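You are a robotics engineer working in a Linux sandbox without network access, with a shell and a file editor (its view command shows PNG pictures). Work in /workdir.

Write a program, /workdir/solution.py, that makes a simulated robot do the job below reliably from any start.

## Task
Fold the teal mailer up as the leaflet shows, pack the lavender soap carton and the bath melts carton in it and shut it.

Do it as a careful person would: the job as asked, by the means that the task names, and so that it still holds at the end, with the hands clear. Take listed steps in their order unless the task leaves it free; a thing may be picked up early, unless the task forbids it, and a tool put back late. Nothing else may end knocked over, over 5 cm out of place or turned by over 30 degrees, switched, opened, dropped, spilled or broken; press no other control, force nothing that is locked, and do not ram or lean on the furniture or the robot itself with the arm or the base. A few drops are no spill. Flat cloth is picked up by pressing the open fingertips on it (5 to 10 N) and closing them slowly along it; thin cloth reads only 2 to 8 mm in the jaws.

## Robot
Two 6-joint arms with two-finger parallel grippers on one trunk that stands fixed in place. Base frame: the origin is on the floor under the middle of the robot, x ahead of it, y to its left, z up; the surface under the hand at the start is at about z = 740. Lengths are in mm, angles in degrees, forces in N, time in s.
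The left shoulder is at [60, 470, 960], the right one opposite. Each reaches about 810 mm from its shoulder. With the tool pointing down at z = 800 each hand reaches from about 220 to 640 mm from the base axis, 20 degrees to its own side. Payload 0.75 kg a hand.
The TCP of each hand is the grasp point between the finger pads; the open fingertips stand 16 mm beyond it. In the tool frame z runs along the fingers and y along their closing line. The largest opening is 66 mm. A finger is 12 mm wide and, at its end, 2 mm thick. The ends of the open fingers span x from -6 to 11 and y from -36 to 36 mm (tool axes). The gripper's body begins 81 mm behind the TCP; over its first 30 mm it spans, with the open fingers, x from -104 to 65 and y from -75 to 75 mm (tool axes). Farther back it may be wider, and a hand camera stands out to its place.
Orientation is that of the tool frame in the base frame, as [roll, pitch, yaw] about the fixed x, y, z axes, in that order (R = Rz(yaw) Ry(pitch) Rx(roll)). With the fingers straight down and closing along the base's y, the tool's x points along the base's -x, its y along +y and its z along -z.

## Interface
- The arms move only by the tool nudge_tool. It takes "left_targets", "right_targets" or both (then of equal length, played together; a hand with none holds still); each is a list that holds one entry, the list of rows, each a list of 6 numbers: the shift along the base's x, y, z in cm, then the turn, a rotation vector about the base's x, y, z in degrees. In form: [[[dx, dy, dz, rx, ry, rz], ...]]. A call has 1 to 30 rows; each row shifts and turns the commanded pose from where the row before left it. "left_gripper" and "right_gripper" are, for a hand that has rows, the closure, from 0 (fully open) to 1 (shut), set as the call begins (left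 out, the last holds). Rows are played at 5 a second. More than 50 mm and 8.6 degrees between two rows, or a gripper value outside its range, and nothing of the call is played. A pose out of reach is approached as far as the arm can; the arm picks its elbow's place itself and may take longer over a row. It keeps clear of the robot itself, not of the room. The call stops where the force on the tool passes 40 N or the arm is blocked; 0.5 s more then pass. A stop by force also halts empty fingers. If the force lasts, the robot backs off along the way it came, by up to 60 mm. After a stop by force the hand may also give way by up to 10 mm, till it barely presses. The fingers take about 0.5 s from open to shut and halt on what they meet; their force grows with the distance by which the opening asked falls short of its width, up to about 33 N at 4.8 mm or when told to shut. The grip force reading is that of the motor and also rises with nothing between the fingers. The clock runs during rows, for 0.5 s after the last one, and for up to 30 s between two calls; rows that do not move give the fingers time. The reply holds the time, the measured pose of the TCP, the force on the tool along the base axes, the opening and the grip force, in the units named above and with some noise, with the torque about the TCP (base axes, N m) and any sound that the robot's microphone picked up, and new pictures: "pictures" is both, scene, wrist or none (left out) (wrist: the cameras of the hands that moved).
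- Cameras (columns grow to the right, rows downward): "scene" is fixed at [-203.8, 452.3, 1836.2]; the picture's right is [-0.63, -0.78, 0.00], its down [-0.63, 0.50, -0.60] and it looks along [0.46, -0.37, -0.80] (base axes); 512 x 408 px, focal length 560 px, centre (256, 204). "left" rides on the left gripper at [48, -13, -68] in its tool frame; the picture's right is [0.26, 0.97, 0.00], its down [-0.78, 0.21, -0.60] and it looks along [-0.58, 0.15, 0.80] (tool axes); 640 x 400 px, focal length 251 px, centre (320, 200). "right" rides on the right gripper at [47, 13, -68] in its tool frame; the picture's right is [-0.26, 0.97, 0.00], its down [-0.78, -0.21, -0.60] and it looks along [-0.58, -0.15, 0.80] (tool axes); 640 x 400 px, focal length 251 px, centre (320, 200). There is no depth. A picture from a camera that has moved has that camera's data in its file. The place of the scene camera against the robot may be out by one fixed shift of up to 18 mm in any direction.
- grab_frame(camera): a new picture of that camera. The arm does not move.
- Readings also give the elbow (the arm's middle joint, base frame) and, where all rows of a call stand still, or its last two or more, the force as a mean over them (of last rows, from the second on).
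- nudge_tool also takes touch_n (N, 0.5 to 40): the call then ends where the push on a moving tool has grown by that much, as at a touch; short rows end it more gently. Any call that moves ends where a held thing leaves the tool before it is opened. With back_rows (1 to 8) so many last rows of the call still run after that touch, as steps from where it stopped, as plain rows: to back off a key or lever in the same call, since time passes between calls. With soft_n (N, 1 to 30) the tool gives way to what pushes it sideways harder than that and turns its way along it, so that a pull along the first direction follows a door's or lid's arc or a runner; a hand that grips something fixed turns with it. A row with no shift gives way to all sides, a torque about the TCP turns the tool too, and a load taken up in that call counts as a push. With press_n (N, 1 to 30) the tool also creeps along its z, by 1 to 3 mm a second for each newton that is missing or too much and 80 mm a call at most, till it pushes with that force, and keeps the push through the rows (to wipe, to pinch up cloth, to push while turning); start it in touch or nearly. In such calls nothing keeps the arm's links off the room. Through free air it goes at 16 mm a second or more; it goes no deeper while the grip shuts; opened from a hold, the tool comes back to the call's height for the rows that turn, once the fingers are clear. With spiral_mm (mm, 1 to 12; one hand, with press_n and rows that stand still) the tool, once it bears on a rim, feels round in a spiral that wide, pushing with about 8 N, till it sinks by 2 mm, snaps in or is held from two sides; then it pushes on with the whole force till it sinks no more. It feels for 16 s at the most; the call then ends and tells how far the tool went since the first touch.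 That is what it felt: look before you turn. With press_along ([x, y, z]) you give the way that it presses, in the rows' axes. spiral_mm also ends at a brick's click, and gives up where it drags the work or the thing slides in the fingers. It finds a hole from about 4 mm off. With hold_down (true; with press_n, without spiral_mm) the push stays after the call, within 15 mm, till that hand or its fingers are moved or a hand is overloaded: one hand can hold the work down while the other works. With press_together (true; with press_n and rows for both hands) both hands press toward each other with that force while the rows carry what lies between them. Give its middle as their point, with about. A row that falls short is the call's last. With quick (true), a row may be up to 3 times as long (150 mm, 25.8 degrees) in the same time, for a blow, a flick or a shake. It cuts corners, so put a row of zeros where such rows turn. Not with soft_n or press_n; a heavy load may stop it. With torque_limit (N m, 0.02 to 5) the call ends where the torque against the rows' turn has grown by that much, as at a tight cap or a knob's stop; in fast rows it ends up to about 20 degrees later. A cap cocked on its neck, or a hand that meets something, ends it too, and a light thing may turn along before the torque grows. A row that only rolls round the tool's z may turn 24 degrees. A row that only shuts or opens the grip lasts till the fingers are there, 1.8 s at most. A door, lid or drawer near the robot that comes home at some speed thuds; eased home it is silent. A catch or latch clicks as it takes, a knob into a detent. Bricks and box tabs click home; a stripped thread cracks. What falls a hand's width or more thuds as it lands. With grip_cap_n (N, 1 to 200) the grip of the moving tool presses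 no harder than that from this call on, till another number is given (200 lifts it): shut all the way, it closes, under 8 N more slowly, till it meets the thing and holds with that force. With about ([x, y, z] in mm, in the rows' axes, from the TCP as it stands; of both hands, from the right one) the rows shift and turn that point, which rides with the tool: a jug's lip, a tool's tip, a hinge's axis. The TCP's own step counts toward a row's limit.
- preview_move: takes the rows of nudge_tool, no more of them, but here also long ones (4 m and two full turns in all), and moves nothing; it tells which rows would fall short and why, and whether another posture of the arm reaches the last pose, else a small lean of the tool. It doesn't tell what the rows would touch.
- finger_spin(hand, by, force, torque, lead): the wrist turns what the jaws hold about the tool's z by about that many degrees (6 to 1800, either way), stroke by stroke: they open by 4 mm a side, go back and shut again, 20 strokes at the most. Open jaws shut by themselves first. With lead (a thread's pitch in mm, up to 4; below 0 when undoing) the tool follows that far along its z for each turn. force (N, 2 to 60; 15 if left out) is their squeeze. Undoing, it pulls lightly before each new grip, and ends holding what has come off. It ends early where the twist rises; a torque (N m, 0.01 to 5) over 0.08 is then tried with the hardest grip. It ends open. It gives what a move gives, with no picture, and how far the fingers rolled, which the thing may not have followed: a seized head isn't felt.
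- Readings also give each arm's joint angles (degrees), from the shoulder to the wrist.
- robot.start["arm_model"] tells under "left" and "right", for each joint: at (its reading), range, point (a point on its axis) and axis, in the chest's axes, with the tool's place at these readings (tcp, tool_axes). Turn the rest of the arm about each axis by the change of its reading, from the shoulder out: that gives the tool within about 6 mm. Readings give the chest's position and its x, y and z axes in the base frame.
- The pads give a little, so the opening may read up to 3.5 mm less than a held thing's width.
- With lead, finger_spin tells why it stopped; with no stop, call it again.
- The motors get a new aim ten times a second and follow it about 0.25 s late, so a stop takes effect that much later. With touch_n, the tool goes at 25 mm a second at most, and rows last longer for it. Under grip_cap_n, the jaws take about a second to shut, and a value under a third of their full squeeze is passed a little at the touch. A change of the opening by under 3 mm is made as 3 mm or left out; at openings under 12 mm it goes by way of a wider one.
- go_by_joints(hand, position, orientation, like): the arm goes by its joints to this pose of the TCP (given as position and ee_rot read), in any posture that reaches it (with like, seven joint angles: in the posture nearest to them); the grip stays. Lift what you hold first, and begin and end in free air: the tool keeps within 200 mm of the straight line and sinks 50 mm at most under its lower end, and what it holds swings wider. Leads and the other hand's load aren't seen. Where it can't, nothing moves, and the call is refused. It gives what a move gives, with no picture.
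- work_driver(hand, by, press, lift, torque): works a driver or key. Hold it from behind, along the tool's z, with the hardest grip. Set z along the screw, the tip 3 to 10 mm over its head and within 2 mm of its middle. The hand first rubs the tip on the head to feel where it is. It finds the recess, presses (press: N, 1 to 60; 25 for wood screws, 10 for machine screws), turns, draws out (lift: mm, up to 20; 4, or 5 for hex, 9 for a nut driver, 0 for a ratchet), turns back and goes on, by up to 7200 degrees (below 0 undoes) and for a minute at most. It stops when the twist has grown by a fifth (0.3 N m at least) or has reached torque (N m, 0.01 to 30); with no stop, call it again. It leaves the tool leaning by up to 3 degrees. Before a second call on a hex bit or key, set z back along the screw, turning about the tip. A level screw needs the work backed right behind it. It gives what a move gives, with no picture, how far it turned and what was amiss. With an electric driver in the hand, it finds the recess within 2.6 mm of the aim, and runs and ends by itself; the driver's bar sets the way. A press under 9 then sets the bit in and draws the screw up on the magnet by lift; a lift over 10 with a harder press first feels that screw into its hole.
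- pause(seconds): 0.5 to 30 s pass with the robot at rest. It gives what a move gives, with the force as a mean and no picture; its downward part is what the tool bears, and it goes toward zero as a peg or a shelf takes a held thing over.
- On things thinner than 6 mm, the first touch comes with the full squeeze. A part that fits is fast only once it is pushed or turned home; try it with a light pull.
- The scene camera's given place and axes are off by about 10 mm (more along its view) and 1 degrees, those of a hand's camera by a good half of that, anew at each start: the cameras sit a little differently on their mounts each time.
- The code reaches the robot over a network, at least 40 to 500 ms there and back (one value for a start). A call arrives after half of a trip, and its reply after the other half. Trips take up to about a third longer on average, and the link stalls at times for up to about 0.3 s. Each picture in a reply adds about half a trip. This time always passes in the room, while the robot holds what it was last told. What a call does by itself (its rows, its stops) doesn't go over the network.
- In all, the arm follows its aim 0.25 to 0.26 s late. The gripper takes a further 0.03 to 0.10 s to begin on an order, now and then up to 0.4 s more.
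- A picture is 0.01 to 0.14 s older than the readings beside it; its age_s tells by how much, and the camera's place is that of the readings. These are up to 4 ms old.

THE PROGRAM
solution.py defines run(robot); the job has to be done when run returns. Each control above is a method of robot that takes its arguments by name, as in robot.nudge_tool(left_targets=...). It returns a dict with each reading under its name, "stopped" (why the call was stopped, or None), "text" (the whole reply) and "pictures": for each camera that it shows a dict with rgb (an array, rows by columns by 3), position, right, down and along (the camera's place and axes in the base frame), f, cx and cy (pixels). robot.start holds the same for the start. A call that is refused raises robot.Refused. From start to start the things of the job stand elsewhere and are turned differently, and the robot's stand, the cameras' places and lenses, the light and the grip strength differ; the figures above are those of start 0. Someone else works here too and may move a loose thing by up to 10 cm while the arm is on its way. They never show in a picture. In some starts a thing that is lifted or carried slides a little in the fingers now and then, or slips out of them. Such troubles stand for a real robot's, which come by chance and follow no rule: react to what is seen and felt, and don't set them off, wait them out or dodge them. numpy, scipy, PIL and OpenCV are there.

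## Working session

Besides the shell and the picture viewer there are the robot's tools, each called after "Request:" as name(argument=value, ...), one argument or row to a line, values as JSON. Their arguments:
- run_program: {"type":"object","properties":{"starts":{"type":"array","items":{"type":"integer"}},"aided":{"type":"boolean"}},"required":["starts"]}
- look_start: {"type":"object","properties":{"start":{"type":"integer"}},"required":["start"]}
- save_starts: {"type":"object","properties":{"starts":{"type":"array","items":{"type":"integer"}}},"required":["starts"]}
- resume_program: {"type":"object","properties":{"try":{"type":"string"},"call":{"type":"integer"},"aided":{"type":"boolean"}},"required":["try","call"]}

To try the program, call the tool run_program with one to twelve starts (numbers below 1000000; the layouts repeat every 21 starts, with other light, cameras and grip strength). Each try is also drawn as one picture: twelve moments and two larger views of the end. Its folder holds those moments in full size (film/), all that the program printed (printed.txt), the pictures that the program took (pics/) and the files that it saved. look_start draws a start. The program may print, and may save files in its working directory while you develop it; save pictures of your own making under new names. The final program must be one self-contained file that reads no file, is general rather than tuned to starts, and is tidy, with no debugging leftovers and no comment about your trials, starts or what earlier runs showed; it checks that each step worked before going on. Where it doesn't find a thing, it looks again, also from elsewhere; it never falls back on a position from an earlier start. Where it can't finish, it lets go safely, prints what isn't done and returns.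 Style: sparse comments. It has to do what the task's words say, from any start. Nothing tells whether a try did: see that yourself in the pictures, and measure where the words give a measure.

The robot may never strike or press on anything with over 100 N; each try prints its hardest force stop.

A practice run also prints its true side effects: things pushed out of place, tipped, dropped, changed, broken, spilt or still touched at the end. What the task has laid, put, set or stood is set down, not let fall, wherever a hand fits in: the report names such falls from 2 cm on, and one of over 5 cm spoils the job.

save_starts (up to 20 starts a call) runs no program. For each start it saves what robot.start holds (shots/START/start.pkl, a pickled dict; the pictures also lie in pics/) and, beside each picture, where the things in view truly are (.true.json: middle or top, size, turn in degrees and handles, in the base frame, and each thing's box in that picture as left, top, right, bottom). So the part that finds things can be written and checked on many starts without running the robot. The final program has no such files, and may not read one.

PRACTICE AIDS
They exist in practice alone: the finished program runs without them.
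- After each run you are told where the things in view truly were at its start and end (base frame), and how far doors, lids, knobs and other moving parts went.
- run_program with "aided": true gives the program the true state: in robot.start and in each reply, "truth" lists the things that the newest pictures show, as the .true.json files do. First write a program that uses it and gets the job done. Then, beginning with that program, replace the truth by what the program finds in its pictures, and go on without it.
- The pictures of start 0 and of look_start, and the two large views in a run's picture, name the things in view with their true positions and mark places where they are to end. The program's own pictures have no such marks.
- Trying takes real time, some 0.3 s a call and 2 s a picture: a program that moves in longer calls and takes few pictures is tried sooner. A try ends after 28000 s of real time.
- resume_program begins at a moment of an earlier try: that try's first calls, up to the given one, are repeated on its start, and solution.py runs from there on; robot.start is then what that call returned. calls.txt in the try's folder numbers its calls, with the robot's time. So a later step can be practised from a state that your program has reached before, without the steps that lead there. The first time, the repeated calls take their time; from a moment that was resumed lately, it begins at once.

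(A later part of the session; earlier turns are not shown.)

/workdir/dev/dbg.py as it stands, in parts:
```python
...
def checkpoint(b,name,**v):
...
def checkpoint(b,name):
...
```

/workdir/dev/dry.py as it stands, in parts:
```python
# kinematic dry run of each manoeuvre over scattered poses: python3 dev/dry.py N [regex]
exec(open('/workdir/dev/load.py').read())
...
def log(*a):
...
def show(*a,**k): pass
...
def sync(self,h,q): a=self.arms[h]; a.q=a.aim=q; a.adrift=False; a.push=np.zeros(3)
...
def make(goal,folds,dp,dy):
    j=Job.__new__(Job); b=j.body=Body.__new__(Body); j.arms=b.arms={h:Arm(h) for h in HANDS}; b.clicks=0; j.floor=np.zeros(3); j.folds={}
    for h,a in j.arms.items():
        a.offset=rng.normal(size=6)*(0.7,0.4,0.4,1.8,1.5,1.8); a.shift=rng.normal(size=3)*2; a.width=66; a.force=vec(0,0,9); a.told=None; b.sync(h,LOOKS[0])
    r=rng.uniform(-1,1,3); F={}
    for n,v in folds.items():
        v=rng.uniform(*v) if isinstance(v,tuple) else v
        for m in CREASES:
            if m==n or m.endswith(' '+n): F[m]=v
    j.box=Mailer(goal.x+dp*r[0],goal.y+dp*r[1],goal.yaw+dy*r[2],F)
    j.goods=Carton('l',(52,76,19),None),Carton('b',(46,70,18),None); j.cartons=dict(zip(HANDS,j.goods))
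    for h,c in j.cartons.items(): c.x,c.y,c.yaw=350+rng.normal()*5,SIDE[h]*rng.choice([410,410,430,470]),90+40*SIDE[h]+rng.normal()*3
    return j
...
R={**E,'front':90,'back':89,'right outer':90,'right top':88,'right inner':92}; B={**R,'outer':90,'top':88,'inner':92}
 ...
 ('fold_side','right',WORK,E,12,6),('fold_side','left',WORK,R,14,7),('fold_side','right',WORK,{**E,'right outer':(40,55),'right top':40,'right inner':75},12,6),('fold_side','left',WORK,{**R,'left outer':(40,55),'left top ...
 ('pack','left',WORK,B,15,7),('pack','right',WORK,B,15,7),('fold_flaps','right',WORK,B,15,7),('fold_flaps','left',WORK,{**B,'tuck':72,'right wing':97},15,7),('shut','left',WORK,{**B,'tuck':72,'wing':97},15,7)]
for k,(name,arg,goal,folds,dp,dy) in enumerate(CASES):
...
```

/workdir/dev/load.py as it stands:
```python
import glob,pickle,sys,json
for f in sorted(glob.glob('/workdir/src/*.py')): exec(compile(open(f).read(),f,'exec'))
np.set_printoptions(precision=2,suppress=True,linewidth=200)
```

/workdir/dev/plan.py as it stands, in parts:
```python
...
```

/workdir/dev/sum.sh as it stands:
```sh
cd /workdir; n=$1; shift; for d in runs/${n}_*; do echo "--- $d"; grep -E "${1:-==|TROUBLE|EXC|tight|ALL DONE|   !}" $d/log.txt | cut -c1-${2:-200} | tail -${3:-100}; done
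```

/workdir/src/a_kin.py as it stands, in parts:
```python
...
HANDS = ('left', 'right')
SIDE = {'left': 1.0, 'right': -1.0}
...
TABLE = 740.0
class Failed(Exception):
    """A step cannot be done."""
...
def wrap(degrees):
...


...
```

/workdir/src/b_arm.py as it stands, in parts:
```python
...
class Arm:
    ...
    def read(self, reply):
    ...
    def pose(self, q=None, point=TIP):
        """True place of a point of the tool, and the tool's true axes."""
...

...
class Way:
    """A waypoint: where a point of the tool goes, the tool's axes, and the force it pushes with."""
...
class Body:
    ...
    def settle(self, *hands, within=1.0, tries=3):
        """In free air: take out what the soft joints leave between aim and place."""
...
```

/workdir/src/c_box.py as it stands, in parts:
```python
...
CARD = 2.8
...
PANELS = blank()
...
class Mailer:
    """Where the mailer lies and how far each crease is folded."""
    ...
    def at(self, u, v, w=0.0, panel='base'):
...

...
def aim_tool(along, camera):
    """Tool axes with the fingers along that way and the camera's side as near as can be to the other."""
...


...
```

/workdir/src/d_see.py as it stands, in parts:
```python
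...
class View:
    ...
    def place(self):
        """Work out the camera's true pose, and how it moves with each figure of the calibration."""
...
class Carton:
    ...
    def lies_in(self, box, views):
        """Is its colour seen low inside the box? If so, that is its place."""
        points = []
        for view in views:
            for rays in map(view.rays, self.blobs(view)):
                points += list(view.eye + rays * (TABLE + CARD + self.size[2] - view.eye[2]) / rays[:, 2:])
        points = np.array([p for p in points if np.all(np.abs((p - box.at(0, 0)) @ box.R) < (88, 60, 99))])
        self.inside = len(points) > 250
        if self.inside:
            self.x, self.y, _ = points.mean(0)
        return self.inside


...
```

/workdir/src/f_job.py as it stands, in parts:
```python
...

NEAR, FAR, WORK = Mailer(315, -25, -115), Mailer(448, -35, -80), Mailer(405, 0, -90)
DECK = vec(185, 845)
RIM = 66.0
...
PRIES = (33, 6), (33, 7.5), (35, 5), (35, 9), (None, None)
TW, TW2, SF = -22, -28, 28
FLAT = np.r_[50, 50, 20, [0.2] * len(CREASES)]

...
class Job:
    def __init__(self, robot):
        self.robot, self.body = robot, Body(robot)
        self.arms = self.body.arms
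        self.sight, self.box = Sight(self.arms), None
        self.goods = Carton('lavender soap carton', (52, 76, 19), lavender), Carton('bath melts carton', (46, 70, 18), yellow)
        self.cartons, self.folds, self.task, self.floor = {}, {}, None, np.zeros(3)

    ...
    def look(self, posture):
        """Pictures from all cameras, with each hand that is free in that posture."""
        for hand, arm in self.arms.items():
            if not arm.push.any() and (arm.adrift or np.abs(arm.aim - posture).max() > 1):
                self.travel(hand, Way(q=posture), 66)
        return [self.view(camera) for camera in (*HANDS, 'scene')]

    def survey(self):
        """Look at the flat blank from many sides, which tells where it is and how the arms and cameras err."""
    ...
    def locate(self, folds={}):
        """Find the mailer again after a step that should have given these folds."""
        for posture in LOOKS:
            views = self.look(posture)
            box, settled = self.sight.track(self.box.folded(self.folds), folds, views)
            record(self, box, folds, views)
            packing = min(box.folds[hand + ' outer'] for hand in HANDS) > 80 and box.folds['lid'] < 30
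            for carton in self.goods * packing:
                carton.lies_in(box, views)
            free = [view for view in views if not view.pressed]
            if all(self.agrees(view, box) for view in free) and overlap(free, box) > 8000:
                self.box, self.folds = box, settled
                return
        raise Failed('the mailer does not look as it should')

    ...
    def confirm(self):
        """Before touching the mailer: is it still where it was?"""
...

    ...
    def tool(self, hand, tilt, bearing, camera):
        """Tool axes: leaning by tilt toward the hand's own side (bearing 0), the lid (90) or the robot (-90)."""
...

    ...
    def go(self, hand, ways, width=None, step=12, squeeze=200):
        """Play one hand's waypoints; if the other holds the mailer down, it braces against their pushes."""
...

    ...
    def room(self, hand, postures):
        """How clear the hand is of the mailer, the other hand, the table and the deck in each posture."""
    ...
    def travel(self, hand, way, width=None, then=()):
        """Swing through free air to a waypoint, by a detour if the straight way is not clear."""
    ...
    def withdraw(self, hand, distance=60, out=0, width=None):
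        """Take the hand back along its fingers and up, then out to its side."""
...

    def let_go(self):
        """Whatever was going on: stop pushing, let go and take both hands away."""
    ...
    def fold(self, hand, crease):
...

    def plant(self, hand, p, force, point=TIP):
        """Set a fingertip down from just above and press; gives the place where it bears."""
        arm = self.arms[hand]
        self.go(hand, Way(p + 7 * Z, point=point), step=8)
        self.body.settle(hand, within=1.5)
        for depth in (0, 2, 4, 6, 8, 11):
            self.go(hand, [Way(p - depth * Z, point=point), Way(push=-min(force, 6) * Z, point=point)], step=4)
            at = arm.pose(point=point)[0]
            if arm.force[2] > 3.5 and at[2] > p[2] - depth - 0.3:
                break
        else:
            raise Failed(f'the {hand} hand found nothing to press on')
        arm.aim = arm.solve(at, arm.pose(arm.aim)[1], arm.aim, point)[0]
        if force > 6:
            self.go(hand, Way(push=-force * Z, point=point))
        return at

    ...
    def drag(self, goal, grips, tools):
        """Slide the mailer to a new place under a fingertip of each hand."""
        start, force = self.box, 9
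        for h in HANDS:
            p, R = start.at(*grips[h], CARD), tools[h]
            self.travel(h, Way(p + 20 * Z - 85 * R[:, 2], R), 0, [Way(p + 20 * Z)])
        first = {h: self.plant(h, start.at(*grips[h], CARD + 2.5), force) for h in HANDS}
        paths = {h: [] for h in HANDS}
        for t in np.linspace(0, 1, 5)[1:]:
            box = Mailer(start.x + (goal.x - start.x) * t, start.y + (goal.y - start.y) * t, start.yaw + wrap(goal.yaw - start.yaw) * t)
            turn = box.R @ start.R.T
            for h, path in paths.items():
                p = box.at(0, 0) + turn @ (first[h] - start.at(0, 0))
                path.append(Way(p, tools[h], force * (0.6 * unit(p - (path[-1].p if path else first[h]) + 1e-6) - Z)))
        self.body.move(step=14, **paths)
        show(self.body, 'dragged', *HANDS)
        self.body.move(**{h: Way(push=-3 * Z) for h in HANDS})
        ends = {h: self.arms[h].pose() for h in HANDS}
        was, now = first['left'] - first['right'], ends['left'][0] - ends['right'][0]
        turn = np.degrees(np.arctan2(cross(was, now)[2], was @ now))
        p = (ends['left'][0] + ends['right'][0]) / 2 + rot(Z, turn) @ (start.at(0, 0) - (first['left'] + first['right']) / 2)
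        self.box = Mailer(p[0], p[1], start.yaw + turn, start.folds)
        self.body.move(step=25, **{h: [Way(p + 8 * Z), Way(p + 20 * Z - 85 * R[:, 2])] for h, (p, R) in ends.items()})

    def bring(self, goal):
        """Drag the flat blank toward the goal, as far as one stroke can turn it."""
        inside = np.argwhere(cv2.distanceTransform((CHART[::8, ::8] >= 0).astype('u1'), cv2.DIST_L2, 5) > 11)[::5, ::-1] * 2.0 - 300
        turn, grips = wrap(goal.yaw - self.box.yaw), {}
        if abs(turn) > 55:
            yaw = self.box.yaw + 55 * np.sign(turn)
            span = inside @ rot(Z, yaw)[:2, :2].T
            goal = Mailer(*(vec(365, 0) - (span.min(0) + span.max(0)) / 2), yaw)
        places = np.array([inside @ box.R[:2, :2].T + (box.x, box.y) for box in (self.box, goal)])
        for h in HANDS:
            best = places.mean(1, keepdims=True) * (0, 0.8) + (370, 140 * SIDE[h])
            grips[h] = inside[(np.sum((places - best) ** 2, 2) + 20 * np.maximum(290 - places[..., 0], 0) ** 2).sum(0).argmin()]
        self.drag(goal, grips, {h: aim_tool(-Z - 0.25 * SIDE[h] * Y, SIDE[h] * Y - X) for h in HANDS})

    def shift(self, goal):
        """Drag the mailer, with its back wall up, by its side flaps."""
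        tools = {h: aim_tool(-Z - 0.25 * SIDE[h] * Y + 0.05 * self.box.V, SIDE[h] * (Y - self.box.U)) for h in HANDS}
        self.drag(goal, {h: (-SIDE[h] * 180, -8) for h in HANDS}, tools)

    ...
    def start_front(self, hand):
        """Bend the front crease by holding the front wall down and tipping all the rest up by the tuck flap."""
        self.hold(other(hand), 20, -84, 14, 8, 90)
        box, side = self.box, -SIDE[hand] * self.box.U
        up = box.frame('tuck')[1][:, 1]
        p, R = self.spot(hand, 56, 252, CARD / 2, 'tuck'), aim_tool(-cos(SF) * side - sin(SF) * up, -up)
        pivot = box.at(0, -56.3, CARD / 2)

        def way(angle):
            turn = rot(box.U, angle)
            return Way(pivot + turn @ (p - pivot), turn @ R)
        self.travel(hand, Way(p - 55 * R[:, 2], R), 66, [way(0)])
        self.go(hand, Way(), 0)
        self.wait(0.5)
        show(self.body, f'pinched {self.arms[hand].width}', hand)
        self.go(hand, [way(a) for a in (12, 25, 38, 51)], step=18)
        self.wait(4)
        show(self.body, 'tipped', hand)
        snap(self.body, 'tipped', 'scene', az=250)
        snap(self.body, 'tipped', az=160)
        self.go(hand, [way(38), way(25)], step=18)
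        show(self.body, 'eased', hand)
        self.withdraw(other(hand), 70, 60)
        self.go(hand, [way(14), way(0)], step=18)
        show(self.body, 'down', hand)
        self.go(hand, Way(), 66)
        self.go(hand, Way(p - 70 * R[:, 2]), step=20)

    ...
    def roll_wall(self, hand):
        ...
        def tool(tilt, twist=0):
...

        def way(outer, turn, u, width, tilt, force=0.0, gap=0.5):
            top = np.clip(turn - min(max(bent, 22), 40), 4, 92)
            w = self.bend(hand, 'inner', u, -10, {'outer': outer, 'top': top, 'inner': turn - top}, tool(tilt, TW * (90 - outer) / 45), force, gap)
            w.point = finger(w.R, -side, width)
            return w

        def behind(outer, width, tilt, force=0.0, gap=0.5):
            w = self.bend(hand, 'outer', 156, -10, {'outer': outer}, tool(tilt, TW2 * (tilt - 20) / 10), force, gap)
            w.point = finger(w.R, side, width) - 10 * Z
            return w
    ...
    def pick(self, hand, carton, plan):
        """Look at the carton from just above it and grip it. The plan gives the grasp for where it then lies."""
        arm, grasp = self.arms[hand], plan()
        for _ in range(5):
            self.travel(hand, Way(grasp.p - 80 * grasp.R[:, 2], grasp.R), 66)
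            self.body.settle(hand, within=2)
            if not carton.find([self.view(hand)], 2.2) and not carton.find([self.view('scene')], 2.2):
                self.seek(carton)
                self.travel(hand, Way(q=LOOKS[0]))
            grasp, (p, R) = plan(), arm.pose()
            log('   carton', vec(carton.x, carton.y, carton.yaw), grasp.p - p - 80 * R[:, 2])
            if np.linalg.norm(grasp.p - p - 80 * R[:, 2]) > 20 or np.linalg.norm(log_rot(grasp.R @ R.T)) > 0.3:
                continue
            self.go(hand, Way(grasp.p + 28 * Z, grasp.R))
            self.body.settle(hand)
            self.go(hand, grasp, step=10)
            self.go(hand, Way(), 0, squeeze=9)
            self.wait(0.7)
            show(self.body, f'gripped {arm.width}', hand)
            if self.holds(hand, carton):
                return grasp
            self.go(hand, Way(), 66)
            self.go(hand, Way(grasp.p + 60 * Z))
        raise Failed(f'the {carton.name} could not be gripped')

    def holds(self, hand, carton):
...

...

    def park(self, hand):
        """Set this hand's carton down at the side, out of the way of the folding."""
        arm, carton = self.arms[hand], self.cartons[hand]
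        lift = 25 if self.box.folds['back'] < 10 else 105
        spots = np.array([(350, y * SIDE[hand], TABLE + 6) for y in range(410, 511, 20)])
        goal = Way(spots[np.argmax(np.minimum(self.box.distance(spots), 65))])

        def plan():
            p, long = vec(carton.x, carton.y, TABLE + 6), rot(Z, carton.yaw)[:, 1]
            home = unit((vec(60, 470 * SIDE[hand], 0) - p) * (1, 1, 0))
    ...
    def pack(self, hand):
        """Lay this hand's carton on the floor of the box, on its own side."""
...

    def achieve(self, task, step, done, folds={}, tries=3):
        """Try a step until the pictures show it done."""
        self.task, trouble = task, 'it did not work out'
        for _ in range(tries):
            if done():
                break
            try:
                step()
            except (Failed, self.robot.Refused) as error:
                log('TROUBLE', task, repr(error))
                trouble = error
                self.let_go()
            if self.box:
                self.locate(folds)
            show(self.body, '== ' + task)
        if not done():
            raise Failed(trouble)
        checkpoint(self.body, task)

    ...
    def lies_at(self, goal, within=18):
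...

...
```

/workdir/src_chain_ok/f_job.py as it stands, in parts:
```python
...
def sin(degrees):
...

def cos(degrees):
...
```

```bash
cd /workdir && sh dev/sum.sh 079 '==|TROUBLE|EXC|tight|ALL DONE|   !' 170 22; nproc; free -g
```

```text
--- runs/079_start0
#221 463s == slide the mailer away  | 426,-41 -88.0  RBE=-14 
#244 501s == slide the mailer away  | 443,-37 -83.0  FW=23 
#271 549s == raise the front wall  | 442,-36 -82.0  FW=54 
#299 613s == crease the front wall  | 444,-35 -82.0  FW=93 LFE=-35 RFE=-35 
#321 649s == slide the mailer back  | 411,-2 -90.0  LFE=-35 RFE=-35 
#349 731s == fold the left ears in  | 411,-2 -90.0  LBE=82 LFE=83 RFE=-35 
#377 814s == fold the right ears in  | 410,0 -89.0  LBE=82 LFE=83 RBE=84 RFE=85 
TROUBLE roll the right side wall Failed('the right arm cannot reach [ 415. -205.  834.]')
#426 917s == roll the right side wall  | 412,5 -87.0  LBE=82 LFE=83 RFE=86 RIW=18 RLW=6 ROW=43 
TROUBLE roll the right side wall Failed('the right arm cannot reach [ 413. -194.  803.] (4, [  30.   23.  113.   22.   33. -170.])')
#443 942s == roll the right side wall  | 409,10 -87.0  LBE=82 LFE=83 RFE=85 RIW=18 RLW=6 ROW=42 
   ! 468 stopped in row 1 (right hand): the held thing left the tool; the commanded pose is now the measured one
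   ! 470 stopped in row 1 (right hand): the held thing left the tool; the commanded pose is now the measured one
   ! 474 heard: click, click
#494 1030s == roll the right side wall  | 407,11 -87.0  LBE=82 LFE=83 RBE=90 RFE=90 RIW=92 RLW=6 ROW=90 RWT=87 
TROUBLE roll the left side wall Failed('the mailer does not look as it should')
#521 1075s == roll the left side wall  | 405,5 -86.0  FW=89 LBE=82 LFE=83 RBE=90 RIW=92 RLW=6 ROW=90 RWT=88 
TROUBLE roll the left side wall Failed('the mailer does not look as it should')
#545 1115s == roll the left side wall  | 402,0 -85.0  FW=89 LBE=82 LFE=82 RBE=90 RFE=90 RIW=92 RLW=6 ROW=90 RWT=88 
TROUBLE roll the left side wall Failed('the mailer does not look as it should')
#600 1220s == roll the left side wall  | 403,-7 -84.0  FW=89 LBE=84 LFE=85 LIW=19 LOW=43 RFE=90 RIW=92 RLW=6 ROW=90 RWT=88 
EXC Failed(Failed('the mailer does not look as it should')) main:1681 do:1523 achieve_folds:1498 achieve:1678 achieve:1492
--- runs/079_start5
#73 126s == move the lavender soap carton aside  | 316,-83 -93.0   
#94 157s == move the bath melts carton aside  | 316,-83 -93.0   
#118 189s == slide the blank into reach  | 310,-30 -113.0   
#160 275s == raise the back wall  | 371,-33 -115.0  BW=38 
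#186 328s == bend the front wall  | 375,-35 -115.0  BW=40 
#215 394s == crease the back wall  | 374,-34 -115.0  BW=89 RBE=-18 
#236 426s == slide the mailer away  | 422,-40 -87.0  FW=23 RBE=-18 
#254 452s == slide the mailer away  | 439,-34 -81.0  FW=23 LBE=-18 
#283 493s == raise the front wall  | 439,-33 -81.0  FW=54 LBE=-18 
#313 552s == crease the front wall  | 443,-28 -84.0  FW=87 LFE=-13 RFE=-13 
#335 581s == slide the mailer back  | 403,-1 -89.0  LFE=-13 RBE=-18 RFE=-13 
#362 655s == fold the left ears in  | 402,-3 -89.0  LBE=84 LFE=84 RFE=-13 
#392 733s == fold the right ears in  | 403,1 -90.0  LBE=84 LFE=84 RBE=84 RFE=80 
   ! 449 stopped in row 1 (right hand): the held thing left the tool; the commanded pose is now the measured one
#487 889s == roll the right side wall  | 403,4 -89.0  LBE=84 LFE=83 RBE=84 RFE=80 RIW=71 ROW=49 RWT=37 
   ! 509 stopped in row 2 (right hand): the force on the tool passed its limit at 40 N (the readings are from after the stop); the commanded pose is now the measured one
TROUBLE roll the right side wall Failed('stopped in row 2 (right hand): the force on the tool passed its limit at 40 N (the readings are from after the stop); the command
#520 945s == roll the right side wall  | 404,11 -88.0  LBE=84 LFE=83 RBE=84 RFE=82 RIW=18 ROW=51 RWT=60 
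   ! 540 stopped in row 2 (right hand): the force on the tool passed its limit at 40 N (the readings are from after the stop); the commanded pose is now the measured one
TROUBLE roll the right side wall Failed('stopped in row 2 (right hand): the force on the tool passed its limit at 40 N (the readings are from after the stop); the command
#551 989s == roll the right side wall  | 407,18 -87.0  LBE=84 LFE=83 RFE=82 RIW=7 ROW=51 RWT=70 
EXC Failed(Failed('stopped in row 2 (right hand): the force on the tool passed its limit at 40 N (the readings are from after the stop); the commanded pose is now the mea
--- runs/079_start7
#37 76s == find the mailer and the cartons  | 300,-89 -62.0   
#60 112s == move the lavender soap carton aside  | 300,-89 -62.0   
#77 143s == move the bath melts carton aside  | 300,-89 -62.0   
#100 179s == slide the blank into reach  | 305,-37 -107.0   
#122 210s == slide the blank into reach  | 316,-26 -114.0   
#164 298s == raise the back wall  | 376,-27 -118.0  BW=39 
#192 357s == bend the front wall  | 381,-30 -118.0  BW=40 
#219 426s == crease the back wall  | 379,-30 -118.0  BW=87 RBE=-14 
#241 462s == slide the mailer away  | 435,-39 -87.0  FW=24 
#272 509s == raise the front wall  | 436,-39 -86.0  FW=50 
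#301 570s == crease the front wall  | 439,-34 -89.0  FW=84 LFE=-7 RFE=-7 
#324 602s == slide the mailer back  | 410,-3 -90.0  LFE=-7 RBE=-14 RFE=-7 
#354 682s == fold the left ears in  | 409,-4 -90.0  LBE=83 LFE=83 RFE=-7 
#383 761s == fold the right ears in  | 408,-2 -90.0  LBE=83 LFE=83 RBE=81 RFE=84 
TROUBLE roll the right side wall Failed('the right arm cannot reach [ 414. -208.  833.]')
#435 860s == roll the right side wall  | 412,4 -86.0  LBE=83 LFE=82 RFE=84 RIW=19 ROW=42 
TROUBLE roll the right side wall Failed('the right arm cannot reach [ 413. -207.  833.]')
#457 900s == roll the right side wall  | 411,7 -86.0  LBE=83 LFE=82 RFE=84 RIW=19 ROW=41 
TROUBLE roll the right side wall Failed('the right arm cannot reach [ 413. -205.  831.]')
#475 923s == roll the right side wall  | 409,12 -86.0  LBE=83 LFE=82 RFE=84 RIW=19 ROW=40 
EXC Failed(Failed('the right arm cannot reach [ 413. -205.  831.]')) main:1681 do:1523 achieve_folds:1498 achieve:1678 achieve:1492
--- runs/079_start9
#37 74s == find the mailer and the cartons  | 296,6 -123.0   
#55 101s == move the lavender soap carton aside  | 296,6 -123.0   
#74 130s == move the bath melts carton aside  | 296,6 -123.0   
#97 161s == slide the blank into reach  | 315,-27 -115.0   
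#139 243s == raise the back wall  | 372,-29 -120.0  BW=38 
#167 298s == bend the front wall  | 375,-30 -120.0  BW=39 
#196 362s == crease the back wall  | 373,-29 -120.0  BW=89 RBE=-19 
#219 396s == slide the mailer away  | 430,-39 -87.0  FW=23 
#249 438s == raise the front wall  | 429,-38 -87.0  FW=52 
#279 498s == crease the front wall  | 429,-38 -87.0  FW=89 LFE=-23 RFE=-23 
#300 526s == slide the mailer back  | 404,-2 -90.0  LBE=-19 LFE=-23 RFE=-23 
#328 603s == fold the left ears in  | 403,-5 -90.0  LBE=82 LFE=-23 RFE=-23 
#351 652s == fold the left ears in  | 401,-7 -90.0  LBE=82 LFE=84 RFE=-23 
#379 727s == fold the right ears in  | 400,-5 -90.0  LBE=82 LFE=84 RBE=81 RFE=85 
TROUBLE roll the right side wall Failed('the right arm cannot reach [ 405. -216.  832.]')
#429 818s == roll the right side wall  | 402,-2 -87.0  LBE=82 LFE=84 RFE=84 RIW=16 RLW=8 ROW=41 RWT=4 
TROUBLE roll the right side wall Failed('the right arm cannot reach [ 405. -215.  832.]')
#448 853s == roll the right side wall  | 402,0 -87.0  LBE=82 LFE=84 RFE=84 RIW=16 RLW=8 ROW=40 RWT=4 
TROUBLE roll the right side wall Failed('the right arm cannot reach [ 404. -216.  829.]')
#465 875s == roll the right side wall  | 400,4 -87.0  LBE=82 LFE=84 RFE=84 RIW=16 RLW=8 ROW=39 RWT=4 
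EXC Failed(Failed('the right arm cannot reach [ 404. -216.  829.]')) main:1681 do:1523 achieve_folds:1498 achieve:1678 achieve:1492
2
               total        used        free      shared  buff/cache   available
Mem:               3           0           3           0           0           3
Swap:              0           0           0
```

View /workdir/start0/pics/000_scene.png

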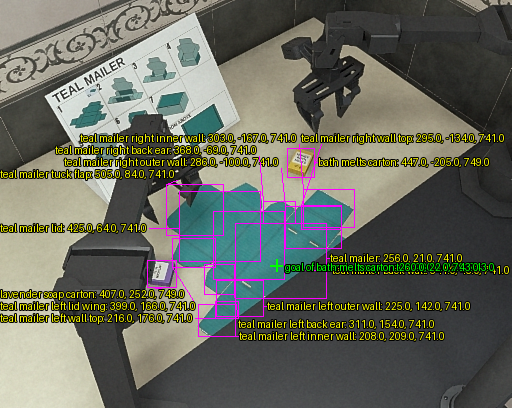

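```bash
cd /workdir && cp -r src tmp/src_079 && python3 - <<'E'
import re
p='src/f_job.py'; s=open(p).read()
def rep(a,b,n=1):
    global s
    assert s.count(a)==n,(a,s.count(a))
    s=s.replace(a,b)
rep("TW, TW2, SF = -22, -28, 28\n","")
rep("tool(tilt, TW * (90 - outer) / 45)","tool(tilt, 0.49 * (outer - 90))")
rep("tool(tilt, TW2 * (tilt - 20) / 10)","tool(tilt, 2.8 * (20 - tilt))")
rep("aim_tool(-cos(SF) * side - sin(SF) * up, -up)","aim_tool(-cos(34) * side - sin(34) * up, -up)")
rep("NEAR, FAR, WORK = Mailer(315, -25, -115), Mailer(448, -35, -80), Mailer(405, 0, -90)",
    "NEAR, MIDDLE, FAR, WORK = Mailer(315, -25, -115), Mailer(375, -27, -117), Mailer(448, -35, -80), Mailer(405, 0, -90)")
rep("self.cartons, self.folds, self.task, self.floor = {}, {}, None, np.zeros(3)","self.cartons, self.grasps, self.folds, self.task, self.floor = {}, {}, {}, None, np.zeros(3)")
rep("""            for carton in self.goods * packing:
                carton.lies_in(box, views)
""","""            for carton in self.goods * packing:
                carton.inside = carton.lies_in(box, views) or carton.inside
""")
rep("""        for hand, arm in self.arms.items():
            if self.box is None or (not arm.push.any() and self.room(hand, [arm.q])[0] > 25):
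""","""        for hand, arm in self.arms.items():
            grasp = self.grasps.pop(hand, None)
            if grasp and self.holds(hand, self.cartons[hand]):
                self.put_back(hand, grasp)
            if self.box is None or (not arm.push.any() and self.room(hand, [arm.q])[0] > 25):
""")
rep("""            if self.holds(hand, carton):
                return grasp
""","""            if self.holds(hand, carton):
                self.grasps[hand] = grasp
                return grasp
""")
rep("""    def park(self, hand):
""","""    def put_back(self, hand, grasp):
        arm = self.arms[hand]
        if arm.adrift:
            self.body.sync(hand, arm.q)
        self.go(hand, Way(np.maximum(arm.pose()[0], (0, -999, TABLE + 105))))
        self.travel(hand, Way(grasp.p + 100 * Z, grasp.R), None, [Way(grasp.p + 18 * Z)])
        self.set_down(hand, grasp.p, 66)
        self.withdraw(hand, 75)

    def set_down(self, hand, p, width):
        self.body.settle(hand, within=1.5)
        self.go(hand, Way(p), step=6)
        show(self.body, 'down', hand)
        self.go(hand, Way(), width)
        self.grasps.pop(hand, None)

    def park(self, hand):
""")
rep("""        self.body.settle(hand, within=1.5)
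        self.go(hand, Way(goal.p - Z), step=6)
        self.go(hand, Way(), 66)
        self.withdraw(hand, 75)
""","""        self.set_down(hand, goal.p - Z, 66)
        self.withdraw(hand, 75)
""")
rep("""        self.body.settle(hand, within=1.5)
        self.go(hand, Way(goal), step=6)
        show(self.body, 'down', hand)
        self.go(hand, Way(), carton.size[0] + 7)
""","""        self.set_down(hand, goal, carton.size[0] + 7)
""")
# drag with heights
rep("""            p, R = start.at(*grips[h], CARD), tools[h]
            self.travel(h, Way(p + 20 * Z - 85 * R[:, 2], R), 0, [Way(p + 20 * Z)])
        first = {h: self.plant(h, start.at(*grips[h], CARD + 2.5), force) for h in HANDS}
""","""            p, R = start.at(*grips[h]), tools[h]
            self.travel(h, Way(p + 20 * Z - 85 * R[:, 2], R), 0, [Way(p + 20 * Z)])
        self.confirm()
        first = {h: self.plant(h, start.at(*grips[h]) + 2.5 * Z, force) for h in HANDS}
""")
rep("grips[h] = inside[(np.sum((places - best) ** 2, 2) + 20 * np.maximum(290 - places[..., 0], 0) ** 2).sum(0).argmin()]",
    "grips[h] = *inside[(np.sum((places - best) ** 2, 2) + 20 * np.maximum(290 - places[..., 0], 0) ** 2).sum(0).argmin()], CARD")
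rep('''"""Drag the mailer, with its back wall up, by its side flaps."""''','''"""Drag the mailer, with its back wall up, by its side flaps or its finished side walls."""''')
rep("self.drag(goal, {h: (-SIDE[h] * 180, -8) for h in HANDS}, tools)",
    "self.drag(goal, {h: (-SIDE[h] * 90, -15, RIM) if self.fold(h, 'outer') > 80 else (-SIDE[h] * 180, -8, CARD) for h in HANDS}, tools)")
a=s.index("    def achieve(self, task")
s=s[:a]+'''    def lies_at(self, goal, within):
        return abs(wrap(goal.yaw - self.box.yaw)) < within / 2.2 and np.linalg.norm(self.box.at(0, 0) - goal.at(0, 0)) < within

    def move_to(self, goal, within):
        """Drag the mailer, stroke by stroke, to where the next step needs it."""
        flat = self.box.folds['back'] < 20
        for _ in range(7 if flat else 3):
            if self.lies_at(goal, within) or any(20 < self.fold(hand, 'outer') <= 80 for hand in HANDS):
                return
            (self.bring if flat else self.shift)(goal)
            self.locate()
            show(self.body, '== moved')

    def achieve(self, task, step, done, folds={}, place=None, tries=3):
        """Try a step until the pictures show it done. A place is a goal for the mailer and how near it has to lie."""
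        self.task, trouble = task, 'it did not work out'
        for attempt in range(tries):
            if done():
                break
            expected = {}
            try:
                if place:
                    self.move_to(place[0], min(place[1], 14) if attempt else place[1])
                expected = folds
                step()
            except (Failed, self.robot.Refused) as error:
                log('TROUBLE', task, repr(error))
                trouble = error
                self.let_go()
            if self.box:
                self.locate(expected)
            show(self.body, '== ' + task)
        if not done():
            raise Failed(trouble)
        checkpoint(self.body, task)

    def achieve_folds(self, task, step, hand, place, **folds):
        """The same for creases, each given with the least fold that will do and the fold to expect."""
        folds = {n if n in PANELS else f'{hand} {n}'.replace('_', ' '): limits for n, limits in folds.items()}
        self.achieve(task, lambda: step(hand), lambda: all(self.box.folds[n] > least for n, (least, _) in folds.items()),
                     {n: expected for n, (_, expected) in folds.items()}, place)

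    def parked(self, hand):
        carton = self.cartons[hand]
        return abs(carton.x - 350) < 25 and carton.y * SIDE[hand] > 390 and abs(wrap(2 * (carton.yaw - 90 - 40 * SIDE[hand]))) < 30

    def do(self):
        self.achieve('find the mailer and the cartons', self.survey, lambda: self.cartons)
        for hand in HANDS:
            self.achieve(f'move the {self.cartons[hand].name} aside', lambda: self.park(hand), lambda: self.parked(hand))
        self.achieve_folds('raise the back wall', self.raise_back, 'right', (NEAR, 15), back=(25, 40))
        self.achieve_folds('bend the front wall', self.start_front, 'right', (MIDDLE, 26), front=(13, 23))
        self.achieve_folds('crease the back wall', self.crease_back, 'right', (MIDDLE, 28), back=(78, 88))
        self.achieve_folds('raise the front wall', self.raise_front, 'right', (FAR, 19), front=(38, 52))
        self.achieve_folds('crease the front wall', self.crease_front, 'right', (FAR, 30), front=(78, 90))
        for hand, within in zip(HANDS, (12, 20)):
            self.achieve_folds(f'fold the {hand} ears in', self.fold_ears, hand, (WORK, within), back_ear=(60, 82), front_ear=(60, 82))
        for hand in HANDS[::-1]:
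            self.achieve_folds(f'roll the {hand} side wall', self.fold_side, hand, (WORK, 20), outer=(82, 90), top=(70, 90), inner=(70, 90))
        for hand in HANDS:
            self.achieve(f'pack the {self.cartons[hand].name}', lambda: self.pack(hand), lambda: self.cartons[hand].inside, place=(WORK, 22))
        for hand in HANDS[::-1]:
            self.achieve_folds(f'fold in the tuck flap and the {hand} wing', self.fold_flaps, hand, (WORK, 24), tuck=(55, 72), wing=(86, 97))
        self.achieve_folds('shut the lid', self.shut, 'left', (WORK, 24), lid=(84, 90))
'''
open(p,'w').write(s)
p='src/d_see.py'; s=open(p).read()
rep("""        self.inside = len(points) > 250
        if self.inside:
            self.x, self.y, _ = points.mean(0)
        return self.inside
""","""        if len(points) > 250:
            self.x, self.y, _ = points.mean(0)
        return len(points) > 250
""")
open(p,'w').write(s)
p='dev/dry.py'; s=open(p).read()
rep("j.folds={}","j.folds={}; j.grasps={}")
rep("('pack','left'","('shift',WORK,WORK,R,45,15),('shift',WORK,WORK,B,45,15),('shift',WORK,WORK,{**B,'tuck':72,'wing':97},45,15),('shift',MIDDLE,MIDDLE,{'back':40},35,12),\n ('pack','left'")
open(p,'w').write(s)
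E
time python3 dev/dry.py 16
```

```text
0 raise_back right j6 165 j5 36 j2 51
1 start_front right j6 171 j5 14 j2 59
2 crease_back right j6 164 j5 32 j2 66
3 shift  j6 88 j5 18 j2 45
4 raise_front right j6 140 j5 25 j2 53
5 crease_front right j6 163 j5 20 j2 53
6 shift  j6 88 j5 28 j2 42
7 fold_ears left j6 164 j5 17 j2 55
8 fold_ears right j6 165 j5 19 j2 56
9 fold_side right j6 170 j5 12 j2 55
10 fold_side left j6 165 j5 14 j2 47
11 fold_side right j6 164 j5 21 j2 57
12 fold_side left j6 167 j5 19 j2 45
13 shift  j6 82 j5 22 j2 38
14 shift  j6 64 j5 39 j2 41
15 shift  j6 63 j5 38 j2 42
16 shift  j6 89 j5 18 j2 49
17 pack left j6 134 j5 16 j2 54
18 pack right j6 137 j5 19 j2 53
19 fold_flaps right j6 111 j5 27 j2 63
20 fold_flaps left j6 106 j5 28 j2 57
21 shut left j6 161 j5 21 j2 47
real	0m35.650s
user	0m35.568s
sys	0m0.120s
```

```bash
cd /workdir && python3 dev/plan.py
```

```text
(no output)
```

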